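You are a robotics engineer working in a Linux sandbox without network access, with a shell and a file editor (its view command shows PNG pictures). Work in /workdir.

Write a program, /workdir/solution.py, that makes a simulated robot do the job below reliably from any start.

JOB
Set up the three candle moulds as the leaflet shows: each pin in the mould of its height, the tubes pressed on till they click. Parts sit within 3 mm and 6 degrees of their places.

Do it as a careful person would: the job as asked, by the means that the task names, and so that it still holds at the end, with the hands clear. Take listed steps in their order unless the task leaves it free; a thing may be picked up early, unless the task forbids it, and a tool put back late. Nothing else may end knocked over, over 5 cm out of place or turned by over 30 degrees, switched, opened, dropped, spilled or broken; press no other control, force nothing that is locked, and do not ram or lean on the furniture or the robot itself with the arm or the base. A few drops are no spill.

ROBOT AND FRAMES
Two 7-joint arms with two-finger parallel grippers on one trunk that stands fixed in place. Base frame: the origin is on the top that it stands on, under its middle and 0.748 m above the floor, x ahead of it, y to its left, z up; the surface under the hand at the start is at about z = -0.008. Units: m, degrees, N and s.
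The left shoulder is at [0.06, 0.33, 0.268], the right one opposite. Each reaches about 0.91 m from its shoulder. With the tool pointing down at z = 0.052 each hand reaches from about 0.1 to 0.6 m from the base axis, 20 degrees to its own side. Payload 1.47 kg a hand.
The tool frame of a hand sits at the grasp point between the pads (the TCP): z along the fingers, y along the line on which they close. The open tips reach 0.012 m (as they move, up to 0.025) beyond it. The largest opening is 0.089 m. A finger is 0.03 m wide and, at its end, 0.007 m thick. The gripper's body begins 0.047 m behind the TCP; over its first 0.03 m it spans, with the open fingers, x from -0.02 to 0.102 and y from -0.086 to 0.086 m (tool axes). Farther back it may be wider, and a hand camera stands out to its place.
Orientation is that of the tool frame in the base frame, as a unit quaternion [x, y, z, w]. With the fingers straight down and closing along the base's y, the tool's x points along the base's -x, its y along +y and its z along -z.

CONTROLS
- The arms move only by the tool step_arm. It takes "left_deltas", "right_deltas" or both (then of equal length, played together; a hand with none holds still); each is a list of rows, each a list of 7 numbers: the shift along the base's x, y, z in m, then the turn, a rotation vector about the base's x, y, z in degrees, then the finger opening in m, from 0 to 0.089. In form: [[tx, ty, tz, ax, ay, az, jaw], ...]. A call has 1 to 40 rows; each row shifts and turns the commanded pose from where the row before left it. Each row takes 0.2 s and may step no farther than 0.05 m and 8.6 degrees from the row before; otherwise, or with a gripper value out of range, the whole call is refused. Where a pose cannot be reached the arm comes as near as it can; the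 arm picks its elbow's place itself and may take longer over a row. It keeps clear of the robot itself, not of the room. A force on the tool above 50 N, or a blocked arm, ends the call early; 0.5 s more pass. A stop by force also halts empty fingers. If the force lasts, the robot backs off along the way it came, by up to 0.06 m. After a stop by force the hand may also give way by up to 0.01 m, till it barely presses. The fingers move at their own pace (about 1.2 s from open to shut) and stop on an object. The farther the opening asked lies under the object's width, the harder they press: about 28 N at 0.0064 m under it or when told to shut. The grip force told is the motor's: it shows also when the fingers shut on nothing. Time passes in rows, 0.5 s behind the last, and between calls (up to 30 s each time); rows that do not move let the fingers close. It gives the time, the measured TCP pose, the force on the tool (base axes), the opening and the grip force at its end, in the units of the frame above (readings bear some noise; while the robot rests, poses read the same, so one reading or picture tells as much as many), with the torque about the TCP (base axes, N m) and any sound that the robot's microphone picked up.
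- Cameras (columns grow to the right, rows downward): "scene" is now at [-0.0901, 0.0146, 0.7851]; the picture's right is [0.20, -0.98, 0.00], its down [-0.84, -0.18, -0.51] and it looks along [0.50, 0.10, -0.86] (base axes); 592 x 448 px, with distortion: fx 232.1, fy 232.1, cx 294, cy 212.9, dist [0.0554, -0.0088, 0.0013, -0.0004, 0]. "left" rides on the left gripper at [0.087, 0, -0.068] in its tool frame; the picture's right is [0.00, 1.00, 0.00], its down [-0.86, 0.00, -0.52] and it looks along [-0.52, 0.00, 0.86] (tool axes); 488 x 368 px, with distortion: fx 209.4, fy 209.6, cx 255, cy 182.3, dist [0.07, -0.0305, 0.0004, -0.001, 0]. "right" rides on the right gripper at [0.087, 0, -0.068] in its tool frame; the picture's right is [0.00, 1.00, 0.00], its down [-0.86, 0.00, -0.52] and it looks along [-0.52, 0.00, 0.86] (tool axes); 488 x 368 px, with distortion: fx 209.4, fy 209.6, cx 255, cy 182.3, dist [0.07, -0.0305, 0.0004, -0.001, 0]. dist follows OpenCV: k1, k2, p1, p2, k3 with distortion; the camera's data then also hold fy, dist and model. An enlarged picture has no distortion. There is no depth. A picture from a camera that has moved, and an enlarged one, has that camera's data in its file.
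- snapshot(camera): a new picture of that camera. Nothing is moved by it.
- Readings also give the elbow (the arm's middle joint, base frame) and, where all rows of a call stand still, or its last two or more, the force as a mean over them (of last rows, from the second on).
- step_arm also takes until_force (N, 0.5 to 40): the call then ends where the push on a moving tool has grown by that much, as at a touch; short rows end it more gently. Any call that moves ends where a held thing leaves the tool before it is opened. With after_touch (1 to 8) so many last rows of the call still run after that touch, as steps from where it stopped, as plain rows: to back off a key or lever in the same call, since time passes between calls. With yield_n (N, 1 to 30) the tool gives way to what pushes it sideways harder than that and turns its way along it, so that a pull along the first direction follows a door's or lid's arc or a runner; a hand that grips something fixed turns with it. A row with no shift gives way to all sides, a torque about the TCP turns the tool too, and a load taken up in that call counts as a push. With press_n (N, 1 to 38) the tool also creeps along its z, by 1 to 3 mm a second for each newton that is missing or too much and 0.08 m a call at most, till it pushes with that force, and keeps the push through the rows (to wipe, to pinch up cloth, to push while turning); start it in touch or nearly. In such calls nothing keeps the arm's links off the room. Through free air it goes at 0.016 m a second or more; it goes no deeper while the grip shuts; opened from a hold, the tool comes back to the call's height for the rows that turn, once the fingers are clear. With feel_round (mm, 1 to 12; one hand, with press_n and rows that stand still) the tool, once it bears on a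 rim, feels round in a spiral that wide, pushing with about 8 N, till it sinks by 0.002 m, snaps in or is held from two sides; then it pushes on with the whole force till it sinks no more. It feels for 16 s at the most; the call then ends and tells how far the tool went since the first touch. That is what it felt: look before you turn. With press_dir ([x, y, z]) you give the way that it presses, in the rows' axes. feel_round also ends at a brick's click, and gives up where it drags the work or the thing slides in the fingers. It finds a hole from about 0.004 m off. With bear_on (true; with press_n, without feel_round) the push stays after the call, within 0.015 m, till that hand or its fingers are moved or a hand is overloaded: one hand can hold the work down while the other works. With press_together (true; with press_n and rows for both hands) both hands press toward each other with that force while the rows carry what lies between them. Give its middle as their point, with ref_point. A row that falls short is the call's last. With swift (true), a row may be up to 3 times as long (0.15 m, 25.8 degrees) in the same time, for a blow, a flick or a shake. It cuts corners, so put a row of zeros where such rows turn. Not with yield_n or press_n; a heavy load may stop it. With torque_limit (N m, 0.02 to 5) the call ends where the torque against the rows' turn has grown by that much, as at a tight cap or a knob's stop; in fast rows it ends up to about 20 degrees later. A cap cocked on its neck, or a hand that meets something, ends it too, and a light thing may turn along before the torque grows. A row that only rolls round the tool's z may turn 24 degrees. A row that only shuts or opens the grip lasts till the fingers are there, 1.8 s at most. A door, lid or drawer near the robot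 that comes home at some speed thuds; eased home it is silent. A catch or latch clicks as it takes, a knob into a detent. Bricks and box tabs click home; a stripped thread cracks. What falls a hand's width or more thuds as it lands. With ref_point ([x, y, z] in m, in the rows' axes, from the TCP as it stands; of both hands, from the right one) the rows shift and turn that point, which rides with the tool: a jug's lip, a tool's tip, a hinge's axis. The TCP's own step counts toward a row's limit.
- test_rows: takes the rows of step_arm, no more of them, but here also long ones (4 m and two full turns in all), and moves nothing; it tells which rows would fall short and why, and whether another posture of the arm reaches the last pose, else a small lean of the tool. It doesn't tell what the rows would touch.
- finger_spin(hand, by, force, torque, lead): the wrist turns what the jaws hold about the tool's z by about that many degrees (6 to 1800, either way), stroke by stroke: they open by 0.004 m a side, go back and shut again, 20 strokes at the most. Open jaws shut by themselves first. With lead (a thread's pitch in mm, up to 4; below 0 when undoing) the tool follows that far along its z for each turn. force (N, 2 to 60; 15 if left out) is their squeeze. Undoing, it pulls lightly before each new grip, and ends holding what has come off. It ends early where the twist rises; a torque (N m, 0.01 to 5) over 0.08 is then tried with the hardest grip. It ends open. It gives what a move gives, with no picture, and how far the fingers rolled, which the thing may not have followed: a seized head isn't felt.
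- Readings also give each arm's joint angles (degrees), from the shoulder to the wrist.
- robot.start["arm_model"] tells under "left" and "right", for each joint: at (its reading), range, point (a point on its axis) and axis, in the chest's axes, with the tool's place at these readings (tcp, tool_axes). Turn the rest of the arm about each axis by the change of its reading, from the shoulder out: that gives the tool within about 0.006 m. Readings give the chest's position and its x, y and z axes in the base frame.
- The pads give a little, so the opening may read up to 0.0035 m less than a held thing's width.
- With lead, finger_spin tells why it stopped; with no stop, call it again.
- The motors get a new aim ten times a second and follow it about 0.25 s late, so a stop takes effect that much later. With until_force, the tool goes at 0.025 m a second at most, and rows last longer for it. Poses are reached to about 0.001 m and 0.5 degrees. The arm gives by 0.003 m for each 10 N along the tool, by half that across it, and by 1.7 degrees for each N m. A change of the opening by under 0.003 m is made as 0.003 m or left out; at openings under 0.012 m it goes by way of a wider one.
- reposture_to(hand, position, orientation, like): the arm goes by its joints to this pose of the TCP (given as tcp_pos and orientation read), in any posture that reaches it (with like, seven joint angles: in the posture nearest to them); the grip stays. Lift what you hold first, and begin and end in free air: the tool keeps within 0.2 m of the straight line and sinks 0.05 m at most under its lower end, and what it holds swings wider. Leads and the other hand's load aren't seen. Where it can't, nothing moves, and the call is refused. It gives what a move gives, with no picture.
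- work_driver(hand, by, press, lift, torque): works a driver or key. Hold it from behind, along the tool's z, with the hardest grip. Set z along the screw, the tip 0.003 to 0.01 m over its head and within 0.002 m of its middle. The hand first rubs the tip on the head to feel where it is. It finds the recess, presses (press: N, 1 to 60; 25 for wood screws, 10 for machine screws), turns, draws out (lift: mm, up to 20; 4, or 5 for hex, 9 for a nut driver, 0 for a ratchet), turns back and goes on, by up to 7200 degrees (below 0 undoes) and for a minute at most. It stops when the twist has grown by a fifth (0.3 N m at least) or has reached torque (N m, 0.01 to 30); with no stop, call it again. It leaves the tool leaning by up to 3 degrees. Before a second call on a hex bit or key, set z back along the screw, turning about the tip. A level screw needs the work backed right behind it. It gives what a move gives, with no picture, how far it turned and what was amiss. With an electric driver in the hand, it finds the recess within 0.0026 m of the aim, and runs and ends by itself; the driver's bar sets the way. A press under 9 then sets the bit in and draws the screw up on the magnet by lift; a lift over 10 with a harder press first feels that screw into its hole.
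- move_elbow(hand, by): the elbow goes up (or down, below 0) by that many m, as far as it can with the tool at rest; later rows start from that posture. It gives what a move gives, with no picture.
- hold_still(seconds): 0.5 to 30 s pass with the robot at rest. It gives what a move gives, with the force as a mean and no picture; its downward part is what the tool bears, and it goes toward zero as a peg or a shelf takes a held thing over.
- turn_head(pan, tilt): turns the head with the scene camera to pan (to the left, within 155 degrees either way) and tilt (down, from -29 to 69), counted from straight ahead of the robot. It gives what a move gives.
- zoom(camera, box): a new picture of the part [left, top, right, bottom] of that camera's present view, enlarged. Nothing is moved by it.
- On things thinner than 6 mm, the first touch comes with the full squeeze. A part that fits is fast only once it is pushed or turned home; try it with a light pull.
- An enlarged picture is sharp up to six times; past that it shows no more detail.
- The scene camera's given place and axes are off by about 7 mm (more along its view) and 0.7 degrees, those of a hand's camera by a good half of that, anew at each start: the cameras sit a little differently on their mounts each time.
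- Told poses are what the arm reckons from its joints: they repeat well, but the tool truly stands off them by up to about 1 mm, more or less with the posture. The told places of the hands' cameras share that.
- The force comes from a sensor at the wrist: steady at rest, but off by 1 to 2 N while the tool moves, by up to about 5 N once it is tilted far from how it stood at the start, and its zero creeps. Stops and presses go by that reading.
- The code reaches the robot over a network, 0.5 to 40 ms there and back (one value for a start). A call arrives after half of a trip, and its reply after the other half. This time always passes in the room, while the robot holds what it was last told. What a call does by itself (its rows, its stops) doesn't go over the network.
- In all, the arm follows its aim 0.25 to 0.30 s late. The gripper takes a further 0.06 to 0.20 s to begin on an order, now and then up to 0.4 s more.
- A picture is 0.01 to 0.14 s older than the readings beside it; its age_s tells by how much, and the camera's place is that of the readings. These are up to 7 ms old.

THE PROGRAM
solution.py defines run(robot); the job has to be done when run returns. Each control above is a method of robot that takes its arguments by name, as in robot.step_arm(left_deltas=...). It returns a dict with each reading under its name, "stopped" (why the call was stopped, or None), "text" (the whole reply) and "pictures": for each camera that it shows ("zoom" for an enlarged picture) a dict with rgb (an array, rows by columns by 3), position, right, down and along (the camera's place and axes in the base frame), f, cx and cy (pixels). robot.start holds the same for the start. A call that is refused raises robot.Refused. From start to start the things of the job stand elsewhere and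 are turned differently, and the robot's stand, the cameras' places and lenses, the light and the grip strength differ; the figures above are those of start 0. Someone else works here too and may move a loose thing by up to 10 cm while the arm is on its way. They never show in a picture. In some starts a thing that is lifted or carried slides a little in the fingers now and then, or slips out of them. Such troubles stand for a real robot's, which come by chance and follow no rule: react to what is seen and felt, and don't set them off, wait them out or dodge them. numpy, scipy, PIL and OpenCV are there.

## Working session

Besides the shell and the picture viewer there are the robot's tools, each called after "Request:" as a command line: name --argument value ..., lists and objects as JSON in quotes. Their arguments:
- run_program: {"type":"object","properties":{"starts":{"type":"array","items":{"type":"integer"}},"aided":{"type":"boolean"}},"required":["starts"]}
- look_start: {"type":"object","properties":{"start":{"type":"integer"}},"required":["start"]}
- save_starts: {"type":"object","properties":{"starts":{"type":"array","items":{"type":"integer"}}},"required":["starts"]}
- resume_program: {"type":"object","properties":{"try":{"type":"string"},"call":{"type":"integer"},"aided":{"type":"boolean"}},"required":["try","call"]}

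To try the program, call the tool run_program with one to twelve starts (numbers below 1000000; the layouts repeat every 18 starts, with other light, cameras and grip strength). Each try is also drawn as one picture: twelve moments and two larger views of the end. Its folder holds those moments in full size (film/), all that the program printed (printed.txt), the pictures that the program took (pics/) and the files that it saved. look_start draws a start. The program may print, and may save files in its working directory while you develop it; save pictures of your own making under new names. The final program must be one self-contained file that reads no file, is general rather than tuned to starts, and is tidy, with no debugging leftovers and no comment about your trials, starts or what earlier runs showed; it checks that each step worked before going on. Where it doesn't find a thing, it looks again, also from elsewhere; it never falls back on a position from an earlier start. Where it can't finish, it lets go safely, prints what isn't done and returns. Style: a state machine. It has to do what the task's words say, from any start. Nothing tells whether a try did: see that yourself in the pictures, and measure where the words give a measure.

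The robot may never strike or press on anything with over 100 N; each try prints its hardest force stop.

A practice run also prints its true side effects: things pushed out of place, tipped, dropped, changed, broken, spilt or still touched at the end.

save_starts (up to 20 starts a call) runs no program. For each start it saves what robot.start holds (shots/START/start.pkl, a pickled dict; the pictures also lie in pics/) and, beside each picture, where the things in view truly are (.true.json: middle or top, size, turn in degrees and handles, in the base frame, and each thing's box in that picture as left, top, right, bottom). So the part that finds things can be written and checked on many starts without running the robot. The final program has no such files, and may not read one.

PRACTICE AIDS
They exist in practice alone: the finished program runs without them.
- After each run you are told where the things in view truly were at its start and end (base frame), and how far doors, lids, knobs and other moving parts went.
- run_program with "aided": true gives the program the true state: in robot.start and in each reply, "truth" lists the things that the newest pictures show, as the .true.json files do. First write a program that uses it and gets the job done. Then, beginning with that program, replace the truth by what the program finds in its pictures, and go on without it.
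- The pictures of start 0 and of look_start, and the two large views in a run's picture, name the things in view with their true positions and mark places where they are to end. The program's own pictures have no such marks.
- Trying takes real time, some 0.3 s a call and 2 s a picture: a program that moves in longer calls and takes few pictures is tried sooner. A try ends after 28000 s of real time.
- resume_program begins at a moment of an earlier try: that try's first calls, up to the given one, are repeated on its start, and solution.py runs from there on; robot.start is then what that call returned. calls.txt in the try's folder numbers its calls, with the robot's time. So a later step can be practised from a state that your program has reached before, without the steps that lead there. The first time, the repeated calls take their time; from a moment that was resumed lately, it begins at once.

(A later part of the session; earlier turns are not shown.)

```bash
cd /workdir && sed -n 301,600p src/f_job.py; cat dev/f_drop.py dev/wrap.py dev/L
```

```text
        if not bench.follow(part, [view], 0.03):
            bench.phantoms.append(part)
            self.forget(self.key)
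            raise Trouble(f"the {part} is not where it was")
        for other in bench.loose():
            if other.key != self.key and view.shows((bench.holder(other) or other).hull).mean() > 0.7:
                bench.follow(other, [view], 0.03)
        return view

    def approach(self):
        """Looks at the part from the side and from over it, till both looks agree on where it lies."""
        bench = self.bench
        for _ in range(4):
            grasp = self.plan_grasp()
            asides = [grasp.pose.backed(0.11).rolled(by) for by in (80, -80)]
            views = [self.look_at_part(self.easiest(self.hand, asides, grasp.opening), grasp)]
            before = bench.parts[self.key]
            grasp = self.plan_grasp()
            views.append(self.look_at_part(grasp.pose.backed(0.045), grasp))
            part = bench.parts[self.key]
            spread = angle(*(flat(view.eye - part.middle) for view in views))
            if apart(before, part) < 6 * MM and spread > 45 and bench.follow(part, views, 3 * MM):
                return views
        raise Trouble(f"the {before} does not lie still")

    def check_pin(self, holder, views):
        """Checks that the pin in a holder is of the length wanted, and notes how it leans."""
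        bench, wanted = self.bench, self.bench.parts[self.key]
        pins = bench.pins_in(holder, views)
        self.forget(self.key)
        if not pins:
            bench.phantoms.append(wanted)
        elif pins[0].key not in bench.mounted:
            mistaken = bench.parts.get(pins[0].key)
            bench.parts[pins[0].key] = pins[0]
            if mistaken:
                bench.parts[self.key] = Thing(*self.key, mistaken.foot, mistaken.axes, mistaken.scale)
        if not pins or pins[0].key != self.key:
            raise Trouble(f"this is not the {wanted}")

    def pick(self):
        bench, views = self.bench, self.approach()
        holder = bench.holder(bench.parts[self.key])
        if holder:
            self.check_pin(holder, views)
        grasp = self.plan_grasp()
        hand, part = self.hand, righted(bench.parts[self.key])
        if difference(hand.pose, grasp.pose.backed(0.045)) > 10:
            self.travel(hand, grasp.pose.backed(0.045), grasp.pose)
        hand.set_jaw(grasp.opening)
        if hand.feel(grasp.pose.no_lower(hand.pose.tcp[2]), grasp.pose):
            hand.move(hand.pose.backed(max(finger_reach(grasp.width) - finger_reach(grasp.opening), 0) + 0.3 * MM))
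        if hand.pose.tcp[2] > grasp.pose.tcp[2] + 6 * MM or not hand.take(part, grasp.width):
            self.failed_grasps.append(grasp.pose)
            hand.set_jaw(grasp.opening)
            hand.move(grasp.pose.backed(0.06))
            raise Trouble(f"the fingers did not get round the {part}")
        self.forget(self.key)
        self.taken_from.setdefault(self.key, part.middle)
        hand.move(hand.pose.backed(0.03), pace=0.01)
        return State.MOUNT if hand.load.axis[2] > 0.75 else State.HAND_OVER

    def meeting(self, giver, taker):
        """The giver's pose and the taker's grasp for passing the part on, as low as there is room."""
        bench = self.bench
        axes = pointing_down(90 * giver.outward, -angle(UP, -giver.held.axis) / 2)
        for height, y, side in grid(steps(0.15, 0.3, 0.03), [bench.plate.foot[1] - 0.16, 0], [1, -1]):
            pose = Pose(np.array([0.33, y, bench.table + height]), axes)
            part = pose.to_world(giver.held)
            across = unit(np.cross(-part.axis, [side, 0, 0]))
            grasp = end_grasp(part, np.c_[np.cross(across, -part.axis), across, -part.axis])
            ways = (giver, [pose, pose.backed(0.09)]), (taker, [grasp.pose, grasp.pose.backed(0.11)])
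            if all(bench.is_clear(hand.boxes(), poses) and hand.arm.postures(*poses) for hand, poses in ways):
                return pose, grasp
        raise OutOfReach("the hands cannot meet")

    def hand_over(self):
        """Passes a part that is held by its side or its foot to the other hand, which takes it by its top."""
        giver, taker = self.hand, self.other(self.hand)
        sight_load(giver, giver.look(giver.load.middle, 0.11))
        taker.set_jaw(2 * giver.held.radius + 20 * MM)
        pose, grasp = self.meeting(giver, taker)
        self.travel(giver, pose, pose.backed(0.09))
        self.cross(taker, grasp.pose.backed(0.11), grasp.pose)
        try:
            for distance in (0.07, 0.035):
                taker.move(grasp.pose.backed(distance))
                giver.rest()
                sight_load(giver, taker.look(giver.load.middle, 0.11))
                grasp = end_grasp(giver.load, swing(grasp.pose.axes[:, 2], -giver.load.axis) @ grasp.pose.axes)
            if taker.feel(grasp.pose.backed(0.03), grasp.pose) or not taker.take(giver.load, grasp.width):
                taker.set_jaw(grasp.opening)
                raise Trouble(f"the {taker.side} hand did not get hold of the {giver.held}")
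        except Trouble:
            taker.move(grasp.pose.backed(0.11))
            raise
        self.hand = taker
        giver.release()
        giver.move(pose.backed(0.09))
        taker.rest()
        return State.MOUNT

    def sight_base(self, hand, base, reach=MM):
        """Looks at the held part and at what it goes on, which it may hide. Gives the latter, or None if it is gone."""
        bench = self.bench
        view = hand.look((hand.load.middle + base.top) / 2, 0.09 + 0.5 * length(hand.load.top - base.top))
        sight_load(hand, view)
        seen = bench.sight(base, [view], reach, [hand.load])
        if seen:
            bench.update(base, seen)
            return seen
        return base if rate(bench.plate, [view], [*bench.things(), hand.load]) > 1.6 * SEEN and reach == MM else None

    def line_up(self, hand, base, place):
        """Brings the held part just over the base. Gives the base as it is seen from there, or None."""
        pin = self.bench.parts["pin", place.size] if place.kind in ("tube", "cap") else base
        rise = pin.top[2] - place.foot[2] + 0.03
        poses = [placing(hand.held, place, pointing_down(yaw)) for yaw in range(0, 360, 15)]
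        goal = self.easiest(hand, poses, hand.width + 16 * MM, rise)
        self.travel(hand, goal.shifted(UP * rise), goal)
        base = self.sight_base(hand, base, 12 * MM)
        if not base:
            return None
        entry = flat(base.top) + UP * ((pin if place.kind == "cap" else base).top[2] + 7 * MM)
        hover = placing(hand.held, place.moved(entry - place.foot), goal.axes)
        if hand.feel(hover.no_lower(hand.pose.tcp[2]), hover, pace=0.005):
            raise Trouble(f"something is in the way of the {place}")
        return self.sight_base(hand, base)

    def thread(self, hand, tube, place):
        """Brings the cap's hub over the tip of the leaning pin, and with it to the middle of the tube.

        Gives the tube as it is seen from there, or None.
        """
        pin = self.bench.parts["pin", place.size]
        views = self.close_views(hand, pin.moved(UP * 0.4 * pin.height))
        foot = pin.foot + flat((self.bench.sight(tube, views, hiding=[hand.load]) or tube).foot - pin.foot)
        lean = flat(standing_pin(pin.size, foot, pin.scale, views, [tube]).top - foot)
        tube = self.line_up(hand, tube, place)
        if not tube:
            return None
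        on_rim = placing(hand.held, place.moved(tube.top - place.foot), hand.pose.axes)
        aside = on_rim.shifted(0.85 * lean + UP * 4 * MM)
        if hand.feel(aside.no_lower(hand.pose.tcp[2]), aside, on_rim.shifted(UP * 3 * MM), pace=0.002):
            hand.move(hand.pose.backed(0.02))
            raise Trouble(f"the {place} has missed its pin")
        return self.sight_base(hand, tube) or tube

    def insert(self, hand, base, place):
        """Lowers the held part on the base till it bears at the height of the place, and lets go."""
        slack = {"plug": 4.8, "pin": 6, "tube": 6, "cap": 3}[place.kind] * MM
        hover = hand.pose.tcp[2]
        for hop in PIN_HOPS if place.kind == "pin" else np.zeros((3, 2)):
            goal = placing(hand.held, place.moved(flat(base.top - place.foot)), hand.pose.axes)
            goal, unloaded = goal.shifted(flat(goal.axes[:, :2] @ hop)), hand.wrench
            below = goal.tcp[2] - 6 * MM
            touched = hand.feel(goal.no_lower(hover), goal.at_height(below), pace=0.002)
            if hand.pose.tcp[2] > goal.tcp[2] + slack:
                entered = max(hand.pose.tcp[2] - 4 * MM, goal.tcp[2] + slack - MM)
                if place.kind == "pin":
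                    hand.push(unloaded, 7.0, entered)
                else:
                    hand.edge_in(unloaded, entered)
                touched = hand.feel(hand.pose.at_height(below), pace=0.002)
            if touched and hand.pose.tcp[2] < goal.tcp[2] + slack:
                self.bench.parts[place.key] = hand.load
                hand.release()
                return hand.move(hand.pose.backed(0.045), pace=0.015)
            hand.move(hand.pose.no_lower(hover), pace=0.01)
            base = self.sight_base(hand, base) or base
        hand.move(hand.pose.backed(0.02))
        raise Trouble(f"the {place} does not go home")

    def mount(self):
        bench, hand, place = self.bench, self.hand, self.bench.place(*self.key)
        bring, clicks = self.thread if place.kind == "cap" else self.line_up, hand.clicks
        base = bring(hand, bench.base(*self.key), place)
        if not base:
            self.locate_plate(hand)
            place = bench.place(*self.key)
            base = bring(hand, bench.base(*self.key), place)
        if not base:
            base = bench.base(*self.key)
            bench.mounted -= {base.key, ("pin", base.size)} if base.kind == "plug" else {base.key}
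            raise Trouble(f"the {base} is not to be seen")
        self.insert(hand, base, place)
        if hand.clicks > clicks:
            self.clicked.add(self.key)
        return State.PRESS if place.kind in PRESSED else State.VERIFY

    def press(self):
        """Presses a plug or a tube home with the fingertips on its top. A tube has to click."""
        hand, part = self.hand, self.bench.parts[self.key].facing(UP)
        if self.key in self.clicked:
            return State.VERIFY
        jaw = 2 * part.radius - 9 * MM if part.kind == "tube" else 13 * MM
        yaw, clicks = heading(hand.pose.axes[:, 0]), hand.clicks
        tops = [Pose(part.top, pointing_down(yaw + by)).backed(finger_reach(jaw)) for by in range(0, 360, 30)]
        top = self.easiest(hand, tops, jaw, 0.025)
        self.travel(hand, top.backed(0.025), top)
        hand.set_jaw(jaw)
        unloaded = hand.wrench
        if hand.feel(top.backed(-8 * MM), pace=0.002) and hand.pose.tcp[2] < top.tcp[2] + 6 * MM:
            hand.push(unloaded, 41.0 if part.kind == "tube" or self.setbacks[self.key] else 28.0, top.tcp[2] - 14 * MM)
        hand.move(top.backed(0.025))
        if hand.clicks > clicks:
            self.clicked.add(self.key)
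        return State.VERIFY

    def inspect(self, hand, part):
        """The part as two close views show it on its mould, or None."""
        hand.set_jaw(max(hand.jaw, 0.05))
        views = self.close_views(hand, part)
        if part.kind != "pin":
            return self.bench.sight(part, views)
        pins = self.bench.pins_in(self.bench.base(*part.key), views)
        return next((pin for pin in pins if pin.size == part.size), None)

    def verify(self):
        """Sees that the part sits as the leaflet shows."""
        bench, part = self.bench, self.bench.parts[self.key]
        seen = self.inspect(self.hand, part)
        self.forget(self.key)
        if seen:
            bench.parts[self.key] = seen
        unheard = part.kind == "tube" and self.key not in self.clicked
        if not seen or not bench.sits(seen, 0.45 if unheard else 1):
            self.clicked.discard(self.key)
            raise Trouble(f"the {part} is not in its place")
        bench.parts[self.key] = seen.facing(UP).moved(UP * (bench.place(*self.key).middle - seen.middle))
        bench.mounted.add(self.key)
        return State.CHOOSE

    def let_go(self):
        """Sets down what a hand still holds."""
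        for hand in self.hands:
            if hand.held:
                self.set_down(hand)
        return State.CHOOSE

    def set_down(self, hand):
        bench, part = self.bench, hand.held
        stands = [holder for holder in bench.free_holders() if holder.kind == "stand"]
        try:
            if part.kind == "pin" and not part.lies and stands:
                place = Thing(*part.key, stands[0].foot, np.eye(3), part.scale)
                stand = self.line_up(hand, stands[0], place)
                if stand:
                    return self.insert(hand, stand, place)
            spot = self.taken_from[part.key]
            poses = [Pose(flat(spot - pointing_down(yaw) @ part.middle) + UP * (bench.table + part.hull[:, 2].max()),
                          pointing_down(yaw)) for yaw in range(0, 360, 30)]
            pose = self.easiest(hand, poses, hand.width + 16 * MM, 0.05)
            self.travel(hand, pose.backed(0.05), pose)
        finally:
            while hand.held and not hand.feel(hand.pose.shifted(-0.1 * UP)):
                pass
            if hand.held:
                bench.parts[part.key] = hand.load
                hand.release()
                hand.move(hand.pose.backed(0.05))

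    def final_check(self):
        """Looks once more at the top part of each mould."""
        for size in set(range(3)) - self.checked:
            self.checked.add(size)
            built = [(kind, size) for kind in KINDS if (kind, size) in self.bench.mounted]
            if built and built[-1] != self.key:
                self.key = built[-1]
                return State.VERIFY
        return State.WITHDRAW

    def withdraw(self):
        for hand in self.hands:
            self.park(hand)
        return State.DONE


def run(robot):
    Job(robot).run()

_RNG=None;_DONE=set();DROP_KINDS=('plug','pin','tube','cap')
def FAULTS(R,m,k):
    global _RNG
    if _RNG is None: _RNG=np.random.default_rng(int(R.start['left_tcp_pos'][0]*1e4+R.start['pictures']['left']['f']*100))
    j=R.job
    if m!='reposture_to' or R.state!='MOUNT' or k['hand']!=j.hand.side or not j.hand.held or j.key[0] in _DONE or j.key[0] not in DROP_KINDS: return
    h=j.hand
    if length(flat(h.pose.tcp-k['position']))<.1 or length(flat(j.bench.place(*j.key).foot-k['position']))>.03 or k['position'][2]>.24: return
    _DONE.add(j.key[0]);f=_RNG.uniform(.25,.85);q=h.joints*(1-f)+f*np.radians(k['like']);p=h.arm.forward(q)[0]
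    R.r.reposture_to(hand=h.side,position=p.tcp.tolist(),like=np.degrees(q).tolist(),orientation=Rotation.from_matrix(p.axes).as_quat().tolist())
    R.r.step_arm(**{h.side+'_deltas':[[0]*6+[h.width+.012]]})
    R.log('FAULT drop',j.key,p.tcp/MM)
    return R.r.step_arm(**{h.side+'_deltas':[[0]*6+[h.jaw]]})


# ======================= development wrapper (never part of the final program)
import pickle as _pk, traceback as _tb, time as _time
np.set_printoptions(precision=1, suppress=True, linewidth=200)
_NAME={'plug':'%s mould plug','tube':'%s mould tube','cap':'%s centring cap','pin':'%s wick pin'}
def _name(k,i): return _NAME[k]%(('short','medium','long') if k=='pin' else SIZES)[i] if k in _NAME else 'mould plate' if k=='plate' else ''
_FAULTS=globals().get('FAULTS')
def R_M(s): return s.state=='MOUNT' and s.job.key[0]=='cap'
class _Rec:
    def __init__(s,robot):
        s.r=robot;s.start=robot.start;s.Refused=robot.Refused;s.f=open('log.txt','w');s.calls=[];s.T={};s.t=0;s.n=0;s.job=None;s.state='';s.note(robot.start)
    def log(s,*a): print(*a,file=s.f,flush=True)
    def note(s,r):
        t=r.get('truth')
        if t: s.T.update({x['name']:dict(x,n=s.n) for x in (t['things'] if isinstance(t,dict) else t)})
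    def pack(s,r):
        r=dict(r);r['pictures']={c:dict(p,rgb=cv2.imencode('.png',p['rgb'])[1]) for c,p in r.get('pictures',{}).items()};return r
    def err(s,t):
        if t is None: return 'None'
        x=s.T.get(_name(*t.key));o=f'{t} {t.middle/MM} tilt {angle(t.axis,UP):.1f} sc {t.score:.2f}'
        if x and x['n']>=s.n-1:
            o+=f" err {(t.middle-x['centre'])/MM} ttilt {x['tilt']}"
            if t.kind=='cap': o+=f" spinerr {wrap(heading(t.axes[:,0])-x['yaw'],180):.1f}"
        return o
    def __getattr__(s,m):
        def call(**k):
            s.n+=1
            try: r=(_FAULTS and _FAULTS(s,m,k)) or getattr(s.r,m)(**k)
            except s.Refused as e:
                s.calls.append((m,k,str(e)));s.log(f'  #{s.n} REFUSED',m,np.round(k.get('position',0),3).tolist(),np.round(k.get('like',0)),e);raise
            s.calls.append((m,k,s.pack(r) if m=='zoom' else {a:b for a,b in r.items() if a!='pictures'}));s.note(r);s.t=r.get('time_s',s.t)
            h=k.get('hand') or k.get('camera') or ('left' if 'left_deltas' in k else 'right' if 'right_deltas' in k else s.job.hand.side)
            known=('tcp_pos','orientation','wrist_force','moment','grip_width','gripper_force','joint angles','elbow','chest','head pan','pictures','text','truth','time_s','stopped','joints allow','mean force','stops so','of its own')
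            x={a:b for a,b in r.items() if not any(q in a for q in known)} or ''
            if m=='zoom': s.log(f'  #{s.n} zoom',h[0],x)
            else: s.log(f"  #{s.n} {s.t}",h[0],m[:4]+'?'*('until_force' in k),np.array(r[h+'_tcp_pos'])/MM,'yaw %.0f'%heading(Rotation.from_quat(r[h+'_orientation']).as_matrix()[:,0]),np.round(r[h+'_joint angles']).astype(int) if m[0]=='r' else '','F',r[h+'_wrist_force'],r[h+'_moment'] if R_M(s) else '','w %.1f/%.0f'%(r[h+'_grip_width']/MM,r[h+'_gripper_force']),'TOUCH' if 'changed by as' in (r['stopped'] or '') else (r['stopped'] or '')[11:85],x)
            return r
        return call
def run(robot):
    R=_Rec(robot)
    def hook(owner,name,after=None,before=None):
        f=owner[name] if isinstance(owner,dict) else getattr(owner,name)
        f=getattr(f,'orig',f)
        def g(*a,**k):
            if before: before(*a,**k)
            r=f(*a,**k)
            if after: after(r,*a,**k)
            return r
        g.orig=f
        if isinstance(owner,dict): owner[name]=g
        else: setattr(owner,name,g)
    def enter(j,n): R.state=n;n!='CHOOSE' and R.log('==',n,j.key,'t',R.t,'cpu %.0f'%_time.process_time())
    for st in State:
        if st is not State.DONE: hook(Job,st.name.lower(),before=lambda j,n=st.name:enter(j,n))
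    hook(Bench,'sight',lambda r,b,t,*a,**k:R.log('    sight',R.err(r) if r else f'{t} NOT SEEN','moved',(r.middle-t.middle)/MM if r else ''))
    hook(globals(),'sight_load',lambda r,h,v:R.log('    load',R.err(h.load),'in tool',h.held.foot/MM,np.degrees(h.held.axis[:2])))
    hook(globals(),'standing_pin',lambda r,*a:(r.score>.12 or R.state=='MOUNT') and R.log('    pin',R.err(r)))
    hook(Bench,'identify',lambda r,b,c,v,keys:[R.log('    found',k,R.err(b.parts.get(k))) for k in keys])
    hook(Bench,'move_plate',lambda r,b,p:R.log('    plate',R.err(p),'yaw %.1f scale %.3f table %.1f'%(heading(p.axes[:,0]),p.scale,b.table/MM),[(x['size'][0]/.28,x['foot_top_z'],x['yaw']) for n,x in R.T.items() if n=='mould plate']))
    hook(Job,'calibrate',lambda r,j,h:R.log('    mount error',h.mount_error[:3]/MM,np.degrees(h.mount_error[3:])))
    hook(Job,'best_grasp',lambda r,j,p:R.state=='PICK' and r[1] and R.log('    grasp cost %.2f spare %.0f'%(r[0],(r[2].opening-r[2].width)/MM)))
    hook(Hand,'release',before=lambda h:R.log('    release %.1f high'%((h.load.foot[2]-R.job.bench.place(*h.held.key).foot[2])/MM)))
    globals()['print']=lambda *a,**k:(__import__('builtins').print(*a,**k) if k else (__import__('builtins').print(f'[{R.n}]',*a),R.log('PRINT',*a)))
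    try:
        R.job=Job(R);R.job.run()
        if R.T:
            R.note(robot.snapshot(camera='scene'));p=R.T['mould plate'];s=p['size'][0]/.28;A=attitude(p['yaw']);out=[]
            for k,i in KEYS:
                x=R.T.get(_name(k,i))
                if x: out.append(f"{k}{i}{((np.array(x['centre'])-p['centre'])@A/MM-[(i-1)*92*s,0,0])[:2].round().astype(int)}z{(x['foot_top_z'][0]-p['foot_top_z'][0])/MM-s*(10+dict(plug=0,pin=7,tube=7,cap=TUBE_LENGTH[i]-1)[k]):.0f}t{x['tilt']}"+(f"y{wrap(x['yaw']-p['yaw'],180):.0f}" if k=='cap' else ''))
            R.log('END',*out)
    except Exception:
        R.log(_tb.format_exc());print('CRASH',_tb.format_exc()[-600:])
    finally:
        _pk.dump(dict(start=R.pack(robot.start),calls=R.calls),open('rec.pkl','wb'))
#!/bin/sh
# dev/L RUN FROM TO : log lines between two call numbers
awk -v a=$2 -v b=$3 '{if($1 ~ /^#/){n=substr($1,2)+0} if(n>=a&&n<=b&&!($2=="zoom"&&NF==3))print}' $(ls -d /workdir/runs/*$1 | tail -1)/log.txt | sed 's/  */ /g; s/\[ /[/g; s/, / /g' | cut -c1-${4:-170}
```

```bash
cd /workdir && ls runs | tail -8; ls runs/024_start76; cat runs/024_start76/printed.txt | head -30; grep -n -i -E "force|stop" runs/024_start76/calls.txt | head -20; head -5 runs/024_start76/calls.txt
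```

```text
022_start73
022_start74
022_start75
023_start73
024_start75
024_start76
024_start77
024_start78
calls.txt
film
film.png
log.txt
pics
printed.txt
rec.pkl
solution.py
[69] Setback in MOUNT: the small plug slipped out of the left hand.
[181] Setback in HAND_OVER: the right hand did not get hold of the small plug.
[207] Setback in LET_GO: the left hand has no clear way to [0.2 0.2 0.2].
[216] Setback in PICK: the small plug is not where it was.
[216] CRASH Traceback (most recent call last):
  File "solution.py", line 1811, in run
    R.job=Job(R);R.job.run()
                 ~~~~~~~~~^^
  File "solution.py", line 1192, in run
    state = getattr(self, state.name.lower())()
  File "solution.py", line 1792, in g
    r=f(*a,**k)
  File "solution.py", line 1408, in find
    self.search_region(self.nearer(centre), centre, [place.kind])
                                                     ^^^^^
UnboundLocalError: cannot access local variable 'place' where it is not associated with a value

1 1.0 s step_arm
2 1.7 s step_arm
3 6.2 s reposture_to
4 11.3 s reposture_to
5 11.3 s zoom
```

```bash
cd /workdir && dev/L 024_start76 60 215 190
```

```text
 sight small plug [374.9 441.9 4.3] tilt 0.0 sc 0.51 err [-0.1 -0.1 -1.7] ttilt 0 moved [-1.3 0.4 0.2]
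 sight small stand [276.6 444.4 1.9] tilt 0.0 sc 0.52 moved [-1.1 0.5 -0. ]
 sight small stand [277.8 510.1 1.7] tilt 0.0 sc 0.50 moved [-1.4 0.7 -0. ]
 sight medium plug [373.2 368.1 4.2] tilt 1.8 sc 0.60 err [-0.8 -0.9 -1.8] ttilt 0 moved [-1.4 -0.3 0.2]
 sight large plug [376.6 515.5 4.4] tilt 0.4 sc 0.56 err [-0.4 0.5 -1.6] ttilt 0 moved [-1.2 0.8 0.3]
 sight small stand [274.4 378.3 1.4] tilt 0.0 sc 0.47 moved [-1.6 0.1 -0. ]
 grasp cost 1.38 spare 16
 #61 130.1 l repo [375. 442.1 74.2] yaw 90 [-22 -9 2 156 1 33 70] F [-0.1 0.3 0.0] w 60.0/0 
 sight small plug [375.8 441.6 4.7] tilt 0.1 sc 0.70 err [0.8 -0.4 -1.3] ttilt 0 moved [0.9 -0.3 0.3]
 sight small plug [375.7 442.3 6.2] tilt 0.9 sc 0.65 err [0.7 0.3 0.2] ttilt 0 moved [-0. 0.7 1.5]
 grasp cost 1.37 spare 16
 #63 131.6 l step [375.2 442.2 74.1] yaw 90 F [0.0 0.0 -0.1] w 42.8/0 
 #64 135.3 l step? [375.1 442.3 30.2] yaw 90 F [-0.1 0.0 0.1] w 42.8/0 
 #65 137.2 l step [375.6 441.9 31.2] yaw 90 F [-0.9 -0.6 2.8] w 24.8/17 
 #66 138.6 l step [375.4 441.7 61.1] yaw 90 F [0.2 -0.1 -0.3] w 24.8/19 
== MOUNT ('plug' 0) t 138.6 cpu 31
 #67 139.5 l step [375.2 441.5 85.6] yaw 90 F [0.1 0.2 -0.3] w 24.8/18 
FAULT drop ('plug' 0) [389.7 286.1 86.1]
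 #68 143.0 l repo [389.8 285.6 86.1] yaw 90 [7 -12 1 156 0 36 98] F [-0.1 0.1 -0.1] w 19.2/0 
 #69 145.1 l hold [389.8 285.6 86.1] yaw 90 F [0.1 0.3 -0.3] w 19.2/0 
PRINT Setback in MOUNT: the small plug slipped out of the left hand.
== LET_GO ('plug' 0) t 145.1 cpu 31
== FIND ('plug' 0) t 145.1 cpu 31
 #70 146.9 l repo [344.2 288.2 322. ] yaw 72 [6 -35 -5 133 9 86 73] F [0.0 0.4 -0.3] w 19.2/0 
 plate small plate [312.8 194.3 1.8] tilt 0.0 sc 0.80 err [0.8 -1.7 1.8] ttilt 0 yaw -143.4 scale 0.936 table -7.5 [(0.9357142857142856 [-0.008 0.007] -143.0)]
 #72 148.7 l step [344.2 288.1 321.9] yaw 72 F [0.0 0.3 -0.3] w 50.4/0 
 #73 150.6 l repo [382.3 245.4 71.3] yaw 72 [14 -8 1 156 0 33 86] F [0.1 0.2 -0.7] w 50.4/0 
 #75 153.9 l repo [381.9 245.9 71.7] yaw -53 [19 -9 -5 156 -1 32 -38] F [0.1 0.3 0.0] w 50.4/0 
 sight small plug NOT SEEN moved 
 #77 155.4 l step [382. 245.7 71.8] yaw -53 F [0.0 0.1 -0.3] w 88.8/0 
 #78 158.4 l repo [387.6 383.5 322.2] yaw 92 [-12 -27 -4 127 10 83 75] F [0.2 0.0 -0.5] w 88.8/0 
 #80 160.8 l repo [486.5 270.9 321.8] yaw -8 [6 1 2 99 0 92 0] F [-0.1 0.0 -0.3] w 88.8/0 
 #82 163.2 l repo [359. 192.9 322.3] yaw -108 [28 -28 4 128 -10 83 -75] F [-0.1 0.1 0.0] w 88.8/0 
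 sight small stand [277.5 444.1 0.8] tilt 0.0 sc 0.54 moved [0.9 -0.3 -1.1]
 sight medium plug [374.6 368.8 3.5] tilt 1.5 sc 0.52 err [0.6 -1.2 -2.5] ttilt 0 moved [1.4 0.7 -0.7]
 sight small stand [276.1 378.3 1.2] tilt 0.0 sc 0.47 moved [1.7 -0. -0.2]
 found ('plug' 0) small plug [390. 285.1 0.2] tilt 176.7 sc 0.45 err [0. -1.9 -13.8] ttilt 9
== PICK ('plug' 1) t 163.2 cpu 35
 grasp cost 1.30 spare 16
 #84 168.5 l repo [374.1 369. 138.4] yaw -5 [-6 -23 -1 155 0 48 -12] F [0.1 0.0 0.1] w 88.8/0 
 #85 169.6 l step [374.1 369. 138.4] yaw -5 F [-0.1 0.1 -0.2] w 60.0/0 
 sight medium plug [373.5 369.3 3.8] tilt 1.2 sc 0.58 err [-0.5 -0.7 -2.2] ttilt 0 moved [-1.1 0.4 0.3]
 sight small stand [278.4 510.4 1.6] tilt 0.0 sc 0.50 moved [0.6 0.3 -0. ]
 sight small stand [274.7 379.2 1.2] tilt 0.0 sc 0.47 moved [-1.4 0.8 -0. ]
 sight small plug [389.9 285.7 0.2] tilt 176.7 sc 0.55 err [-0.1 -1.3 -13.8] ttilt 9 moved [-0.2 0.6 0.1]
 grasp cost 1.29 spare 16
 #87 172.3 l repo [373.9 369.5 73.2] yaw 75 [-9 -12 2 159 1 33 67] F [0.2 -0.3 -0.4] w 60.0/0 
 sight medium plug [373.9 368.6 4.2] tilt 1.0 sc 0.63 err [-0.1 -1.4 -1.8] ttilt 0 moved [0.4 -0.7 0.4]
 sight medium plug [374.1 369.3 5.9] tilt 0.6 sc 0.69 err [0.1 -0.7 -0.1] ttilt 0 moved [0.3 0.8 1.8]
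 grasp cost 1.29 spare 16
 #89 173.8 l step [373.6 369.4 73.2] yaw 75 F [0.1 0.1 0.0] w 48.8/0 
 #90 177.6 l step? [374.4 369.5 31.7] yaw 75 F [0.0 0.0 -0.4] w 48.8/0 
 #91 179.5 l step [374.1 369.4 31.7] yaw 75 F [-0.3 -0.1 0.0] w 29.5/17 
 #92 180.9 l step [373.5 368.9 61.3] yaw 75 F [-0.1 0.1 -0.6] w 29.5/16 
== MOUNT ('plug' 1) t 180.9 cpu 36
 #93 181.8 l step [373.8 369.1 86.6] yaw 75 F [-0.1 0.0 -0.4] w 29.5/16 
 #94 183.2 l repo [312.9 194. 86.3] yaw 75 [27 -21 1 164 1 37 102] F [0.3 0.1 -0.3] w 29.5/16 
 #95 184.0 l step [312.9 195.1 73.3] yaw 75 F [-0.1 0.1 -0.5] w 29.5/17 
 load medium plug [312.8 194.1 46.7] tilt 0.4 sc 0.68 err [-0.2 -0.9 -0.3] ttilt 0 in tool [-1. -0. 36.6] [-0.1 0. ]
 sight medium ring [312.5 195.3 4.6] tilt 0.0 sc 0.80 moved [-0.3 0.9 -0. ]
 #97 185.9 l step? [312.5 195.8 50.8] yaw 75 F [-0.1 0.2 -0.4] w 29.5/17 
 load medium plug [312.2 194.1 23.6] tilt 0.2 sc 0.69 err [0.2 -1.9 -1.4] ttilt 0 in tool [-1.7 0.3 37.3] [0.1 -0.1]
 sight medium ring [312.6 195.6 4.6] tilt 0.0 sc 0.79 moved [0.1 0.3 -0. ]
 #99 188.0 l step? [313. 197.5 41.7] yaw 75 F [-0.1 -0.2 -0.2] w 29.5/16 TOUCH 
 release 2.6 high
 #100 189.1 l step [313. 197.5 41.6] yaw 75 F [0.1 -0.2 -0.2] w 45.1/0 
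 #101 190.5 l step [313.1 197.4 87.3] yaw 75 F [-0.1 -0.2 -0.5] w 45.1/0 
== PRESS ('plug' 1) t 190.5 cpu 36
 #102 191.8 l step [312.7 195.9 74. ] yaw 75 F [-0.1 -0.2 -0.2] w 45.1/0 
 #103 193.2 l step [312.7 195.7 73.9] yaw 75 F [0.2 -0.1 -0.2] w 13.2/0 
 #104 196.7 l step? [313.1 195.4 50. ] yaw 75 F [0.1 -0.1 0.1] w 13.2/0 TOUCH 
 #105 197.7 l step [313.8 195.5 49.3] yaw 75 F [-1.7 0.9 6.0] w 13.2/1 
 #106 198.6 l step [313.5 195.5 48.6] yaw 75 F [-1.0 1.6 11.6] w 13.2/0 
 #107 199.6 l step [313.8 195.6 47.9] yaw 75 F [-2.6 1.0 15.8] w 13.7/2 
 #108 201.1 l step [313.8 195.3 47.3] yaw 75 F [-4.2 2.2 23.3] w 13.7/3 
 #109 202.0 l step [313.7 195.3 46.9] yaw 75 F [-4.0 1.8 27.1] w 13.7/4 
 #110 202.9 l step [312.8 195.9 45.5] yaw 75 F [-0.6 1.0 2.0] w 12.7/0 row 2 (left hand): the force on the tool passed its limit at 144 N (the re 
 #111 203.9 l step [314.7 195.4 45.7] yaw 75 F [-0.6 0.6 9.3] w 12.4/0 
 #112 204.9 l step [315.1 195.2 45.2] yaw 75 F [-2.6 1.4 16.1] w 12.4/0 
 #113 205.8 l step [315.1 195.1 44.7] yaw 75 F [-2.4 3.4 20.8] w 12.7/0 
 #114 206.8 l step [315. 195.2 44.3] yaw 75 F [-4.8 -0.3 27.1] w 13.2/1 
 #115 207.7 l step [314.8 195.3 44.1] yaw 75 F [-4.4 1.7 30.3] w 13.2/2 
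 #116 208.9 l step [319. 193.7 54.6] yaw 75 F [0.1 0.0 -0.5] w 12.4/0 
 #117 209.7 l step [312.6 195.1 74.7] yaw 75 F [-0.9 -0.1 -0.2] w 12.4/0 
== VERIFY ('plug' 1) t 209.7 cpu 37
 #118 211.1 l step [312.5 195.2 74.5] yaw 75 F [0.0 0.1 -0.5] w 50.4/0 
 #119 212.3 l step [313.3 196.3 74.4] yaw 75 F [0.0 -0.1 -0.3] w 50.4/0 
 #121 215.1 l repo [312.6 195.9 74.3] yaw -25 [29 -19 -1 165 -1 34 3] F [0.0 0.0 -0.5] w 50.4/0 
 sight medium plug [313. 195.6 12.1] tilt 0.6 sc 0.77 err [1. -0.4 1.1] ttilt 0 moved [0.3 -0.2 -2.3]
== PICK ('plug' 2) t 215.1 cpu 37
 grasp cost 1.31 spare 16
 #123 218.7 l repo [376.7 514.6 138.5] yaw 40 [-29 -12 -1 146 0 46 10] F [0.0 0.3 -0.2] w 50.4/0 
 #124 220.6 l step [376.6 515.7 138.4] yaw 40 F [-0.1 0.2 -0.4] w 59.5/0 
 sight large plug [376.8 515.2 4.7] tilt 0.1 sc 0.63 err [-0.2 -0.8 -1.3] ttilt 0 moved [0.2 -0.3 0.3]
 sight small stand [275.3 443.4 0.8] tilt 0.0 sc 0.44 moved [-2.2 -0.6 -0. ]
 sight small stand [277.5 509.9 1.6] tilt 0.0 sc 0.48 moved [-1. -0.5 -0. ]
 grasp cost 1.30 spare 16
 #126 223.3 l repo [376.8 515.5 74.1] yaw 120 [-34 -3 4 149 0 34 90] F [-0.1 -0.1 -0.1] w 59.5/0 
 sight large plug [377.5 515.1 5.2] tilt 0.2 sc 0.73 err [0.5 -0.9 -0.8] ttilt 0 moved [0.7 -0.1 0.5]
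 sight large plug [377.2 515.7 6.5] tilt 0.6 sc 0.73 err [0.2 -0.3 0.5] ttilt 0 moved [-0.3 0.6 1.3]
 grasp cost 1.30 spare 16
 #128 224.6 l step [376.7 515.4 74.3] yaw 120 F [0.0 0.0 -0.4] w 54.4/0 
 #129 228.4 l step? [377.7 515.9 30.5] yaw 120 F [0.0 0.0 -0.3] w 54.4/0 
 #130 230.2 l step [377.6 515.9 30.8] yaw 120 F [-0.1 0.1 -0.2] w 35.5/18 
 #131 231.6 l step [376.9 515.3 60.4] yaw 120 F [0.2 0.0 -0.4] w 35.5/18 
== MOUNT ('plug' 2) t 231.6 cpu 38
 #132 232.5 l step [377.2 515.9 85.7] yaw 120 F [0.0 0.5 -1.2] w 35.5/18 
 #133 234.7 l repo [243.1 142.9 85.1] yaw 60 [44 -27 2 169 2 38 104] F [0.2 0.0 -1.0] w 35.5/18 
 #134 235.5 l step [245. 143.1 72.4] yaw 60 F [0.0 0.3 -0.6] w 35.5/18 
 load large plug [244.6 141.8 46.8] tilt 0.6 sc 0.67 err [-0.4 -2.2 -1.2] ttilt 1 in tool [-1.1 0.3 35.7] [-0.1 -0.2]
 sight large ring [243.8 143.4 4.6] tilt 0.0 sc 0.76 moved [0.1 0.3 -0. ]
 #136 237.3 l step? [243.3 144.6 49.6] yaw 60 F [0.1 0.1 -0.4] w 35.5/18 
 load large plug [242.7 143.2 23.3] tilt 0.1 sc 0.69 err [-0.3 -1.8 -1.7] ttilt 0 in tool [-1.7 0.5 36.3] [0.2 -0.4]
 sight large ring [243.6 143.8 4.6] tilt 0.0 sc 0.74 moved [-0.1 0.5 0. ]
 #138 239.6 l step? [244.5 144.9 40.2] yaw 60 F [-0.5 -0.9 -1.2] w 35.5/18 TOUCH 
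 release 2.1 high
 #139 240.8 l step [244.5 144.9 40.2] yaw 60 F [-0.1 0.0 -0.5] w 52.0/0 
 #140 241.9 l step [244.1 145.3 85.3] yaw 60 F [0.1 0.1 -0.6] w 52.0/0 
== PRESS ('plug' 2) t 241.9 cpu 39
 #141 243.1 l step [244.5 143.2 74. ] yaw 60 F [-0.1 0.2 -0.1] w 52.0/0 
 #142 244.5 l step [244.5 143.3 73.9] yaw 60 F [0.1 0.1 -0.1] w 12.7/0 
 #143 248.0 l step? [244.4 143.2 50.3] yaw 60 F [0.1 -0.2 0.1] w 12.7/0 TOUCH 
 #144 248.9 l step [244.6 142.9 49.7] yaw 60 F [-2.1 1.4 6.6] w 13.2/0 
 #145 249.9 l step [244.2 142.8 48.9] yaw 60 F [-2.2 0.8 10.2] w 13.2/1 
 #146 250.8 l step [244.4 142. 45.8] yaw 60 F [-1.1 1.4 10.1] w 12.7/0 
 #147 251.8 l step [244.6 141.8 45.6] yaw 60 F [-2.9 2.3 17.3] w 13.2/0 
 #148 252.8 l step [244.7 141.8 45.3] yaw 60 F [-3.0 3.6 24.2] w 13.2/1 
 #149 253.7 l step [244.4 142. 44.9] yaw 60 F [-2.8 2.5 28.3] w 13.2/1 
 #150 254.7 l step [244.7 141.7 46.3] yaw 60 F [-1.0 1.0 3.4] w 12.7/0 
 #151 255.4 l step [243.3 143.9 72.7] yaw 60 F [0.4 -0.2 -0.6] w 12.7/0 
== VERIFY ('plug' 2) t 255.4 cpu 39
 #152 256.8 l step [243.6 143.6 72.8] yaw 60 F [0.2 -0.2 -0.5] w 49.9/0 
 #153 258.0 l step [243.8 143.4 73.7] yaw 60 F [0.2 0.0 -0.3] w 49.9/0 
 #155 260.9 l repo [243.4 143.6 73.6] yaw -40 [45 -25 1 170 0 35 5] F [0.0 0.1 -0.3] w 49.9/0 
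 sight large plug [244. 143.5 12. ] tilt 0.9 sc 0.70 err [-0. -0.5 1. ] ttilt 0 moved [0.1 0.1 -1.9]
== PICK ('plug' 0) t 260.9 cpu 39
 grasp cost 1.22 spare 16
 #157 264.1 l repo [389.4 286. 134.7] yaw -85 [8 -19 -1 152 0 46 -77] F [-0.1 -0.1 -0.5] w 49.9/0 
 #158 265.3 l step [389.4 285.9 134.7] yaw -85 F [-0.4 -0.2 -0.4] w 60.0/0 
 sight small plug [389.8 287. 0.3] tilt 176.6 sc 0.66 err [-0.2 -0. -13.7] ttilt 9 moved [-0.1 1.3 0. ]
 grasp cost 1.22 spare 16
 #160 268.1 l repo [390.1 287. 69.5] yaw -165 [10 -8 -2 156 -1 32 -157] F [0.4 0.0 -0.6] w 60.0/0 
 sight small plug [391.2 287. 0.3] tilt 176.4 sc 0.59 err [1.2 -0. -13.7] ttilt 9 moved [1.4 -0. 0. ]
 sight small plug [389.8 285.9 2.5] tilt 173.9 sc 0.70 err [-0.2 -1.1 -11.5] ttilt 9 moved [-1.4 -1.1 2.2]
 grasp cost 1.21 spare 16
 #162 269.9 l step [390.1 287. 69.4] yaw -165 F [0.3 -0.2 -0.8] w 52.8/0 
 #163 273.9 l step? [389.6 285.7 29.9] yaw -165 F [0.0 0.2 0.3] w 52.8/0 TOUCH 
 #164 274.6 l step [389.9 285.6 31.9] yaw -165 F [0.1 -0.3 -0.3] w 52.8/0 
 #165 276.5 l step [389.9 285.6 32.9] yaw -165 F [-0.9 0.2 2.6] w 32.4/14 
 #166 277.7 l step [389.1 285.6 62. ] yaw -165 F [0.1 0.1 -0.8] w 32.4/14 
== HAND_OVER ('plug' 0) t 277.7 cpu 41
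 load small plug [395.9 287.6 38.1] tilt 170.2 sc 0.38 err [6.9 -0.4 -5.9] ttilt 12 in tool [-5.4 0.1 14.1] [-9.8 -0. ]
 #168 279.1 r step [270.1 -539.7 300.2] yaw -90 F [-0.3 0.4 -0.2] w 56.9/0 
 #169 280.5 l step [388.9 285.8 137. ] yaw -165 F [0.4 0.3 -0.6] w 32.4/14 
 #170 286.4 l repo [330.1 34.8 172.5] yaw 91 [9 2 4 158 100 81 20] F [0.2 0.5 -1.8] w 31.6/9 
 #171 289.4 r repo [329.3 -124.1 188.9] yaw 0 [-10 -3 2 160 81 89 -67] F [-1.2 0.7 -1.3] w 56.9/0 
 #172 290.4 r step [330.9 -85.3 186.1] yaw 0 F [-1.0 0.7 -1.2] w 56.9/0 
 #173 291.4 l hold [330.1 34.7 172.5] yaw 91 F [0.1 0.5 -2.1] w 31.6/9 
 load small plug [330.1 10.2 177.5] tilt 85.2 sc 0.38 err [-1.9 -4.8 6.5] ttilt 85 in tool [-5.4 0.1 14.1] [-9.8 -0. ]
 #175 292.5 r step [329.9 -49.3 181.3] yaw -0 F [-1.0 0.4 -1.3] w 56.9/0 
 #176 293.5 l hold [330.1 34.8 172.5] yaw 91 F [0.2 0.4 -2.1] w 31.6/9 
 load small plug [330.1 10.3 177.5] tilt 85.2 sc 0.38 err [-1.9 -4.7 6.5] ttilt 85 in tool [-5.4 0.1 14.1] [-9.8 -0. ]
 #178 296.8 r step? [329.5 -14.9 180.1] yaw -0 F [-0.8 0.5 -1.4] w 56.9/0 
 #179 298.7 r step [329.5 -16. 178.3] yaw -1 F [0.3 -1.8 -3.3] w 31.9/28 
 #180 299.6 r step [329.1 -15.6 179.6] yaw -1 F [-1.6 -0.9 -3.7] w 43.2/1 
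 #181 301.0 r step [329.5 -123.5 189.7] yaw -0 F [-0.8 0.7 -1.5] w 42.8/0 
PRINT Setback in HAND_OVER: the right hand did not get hold of the small plug.
== LET_GO ('plug' 0) t 301.0 cpu 41
 #182 304.1 r repo [269.6 -540.5 300.7] yaw -90 [-45 -36 0 137 0 79 45] F [0.0 0.5 -0.2] w 42.8/0 
 #183 REFUSED reposture_to [0.248 0.176 0.252] [55. -22. -0. 135. 165. -62. -85.] it found no way there; nothing moved
 #184 305.0 l step [329.3 34.5 197. ] yaw 91 F [0.2 0.1 -2.0] w 31.6/11 
 #185 REFUSED reposture_to [0.248 0.176 0.252] [55. -22. -0. 135. 165. -62. -85.] it found no way there; nothing moved
 #186 305.9 l step [329.8 34.6 222.7] yaw 91 F [0.5 0.2 -2.5] w 31.6/11 
 #187 REFUSED reposture_to [0.248 0.176 0.252] [55. -22. -0. 135. 165. -62. -85.] it found no way there; nothing moved
 #188 306.7 l step [330. 34.4 247.5] yaw 90 F [-0.2 0.8 -1.5] w 31.6/12 
 #189 REFUSED reposture_to [0.248 0.176 0.252] [55. -22. -0. 135. 165. -62. -85.] it found no way there; nothing moved
 #190 307.6 l step [329.5 34.2 273.2] yaw 89 F [-0.1 0.4 -1.6] w 31.6/11 
 #191 REFUSED reposture_to [0.248 0.176 0.272] [56. -23. -1. 132. 165. -65. -86.] it found no way there; nothing moved
 #192 308.5 l step [329.4 34.4 296.9] yaw 89 F [0.3 0.3 -2.1] w 31.6/11 
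 #193 REFUSED reposture_to [0.248 0.176 0.298] [56. -23. -2. 128. 165. -69. -87.] it found no way there; nothing moved
 #194 309.3 l step [329.5 34.6 322.8] yaw 89 F [0.2 0.1 -1.9] w 31.6/11 
 #195 REFUSED reposture_to [0.248 0.176 0.322] [57. -23. -2. 124. 165. -74. -88.] it found no way there; nothing moved
 #196 310.2 l step [329.7 34.5 347.3] yaw 90 F [0.3 0.3 -2.2] w 31.6/11 
 #197 REFUSED reposture_to [0.248 0.176 0.347] [58. -23. -3. 120. 165. -78. -89.] it found no way there; nothing moved
 #198 311.1 l step [330.3 34.8 372.3] yaw 90 F [0.2 0.4 -2.0] w 31.6/11 
 #199 REFUSED reposture_to [0.248 0.176 0.372] [58. -22. -3. 115. 165. -81. -90.] it found no way there; nothing moved
 #200 311.9 l step [329.4 34.7 398.2] yaw 89 F [0.4 0.3 -2.2] w 31.6/11 
 #201 REFUSED reposture_to [0.248 0.176 0.397] [59. -21. -4. 110. 165. -85. -91.] it found no way there; nothing moved
 #202 319.3 l step? [330.2 34.3 299.1] yaw 90 F [0.2 0.6 -1.8] w 31.6/11 
 #203 326.7 l step? [329.8 34.3 200.2] yaw 90 F [0.4 0.3 -1.8] w 31.6/11 
 #204 334.0 l step? [329.9 34.1 101.6] yaw 89 F [0.4 0.4 -2.0] w 31.6/11 
 #205 335.6 l step? [329.5 34.6 92.6] yaw 90 F [0.3 0.6 -2.0] w 31.6/11 TOUCH 
 release 94.9 high
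 #206 336.8 l step [330.4 34.7 92.7] yaw 90 F [0.3 0.5 -1.7] w 47.5/0 
 #207 337.7 l step [329.6 80.9 98.7] yaw 86 F [2.3 -7.9 -0.1] w 47.5/0 
PRINT Setback in LET_GO: the left hand has no clear way to [0.2 0.2 0.2].
== PICK ('plug' 0) t 337.7 cpu 42
 grasp cost 1.23 spare 16
 #208 339.1 l step [328.8 84.6 172. ] yaw 91 F [0.3 0.3 -2.0] w 47.5/0 
 #209 342.7 l repo [248.1 176.3 252.4] yaw 34 [57 -22 -1 135 164 -62 -84] F [-0.1 0.0 -0.5] w 47.5/0 
 #210 344.7 l repo [353.2 -54.2 333.3] yaw 31 [53 -22 3 135 160 0 -79] F [-0.1 -0.3 -1.8] w 47.5/0 
 #211 348.7 l repo [371. -113.5 470.9] yaw 31 [54 -22 1 135 4 0 77] F [0.4 0.4 -1.6] w 47.5/0 
 #212 350.9 l repo [278.9 18. 257.7] yaw 25 [52 -22 3 135 1 62 79] F [0.2 0.3 -0.4] w 47.5/0 
 #213 353.6 l repo [269.5 540.7 299.9] yaw 90 [-45 -36 0 137 0 79 45] F [-0.1 0.0 -0.6] w 47.5/0 
 #214 356.4 r repo [329.3 15.7 223.1] yaw 10 [48 -6 4 124 0 62 42] F [0.1 0.1 -0.4] w 42.8/0 
 #215 357.6 r step [329.6 15.3 223.1] yaw 10 F [0.0 0.1 -0.3] w 59.5/0 
```

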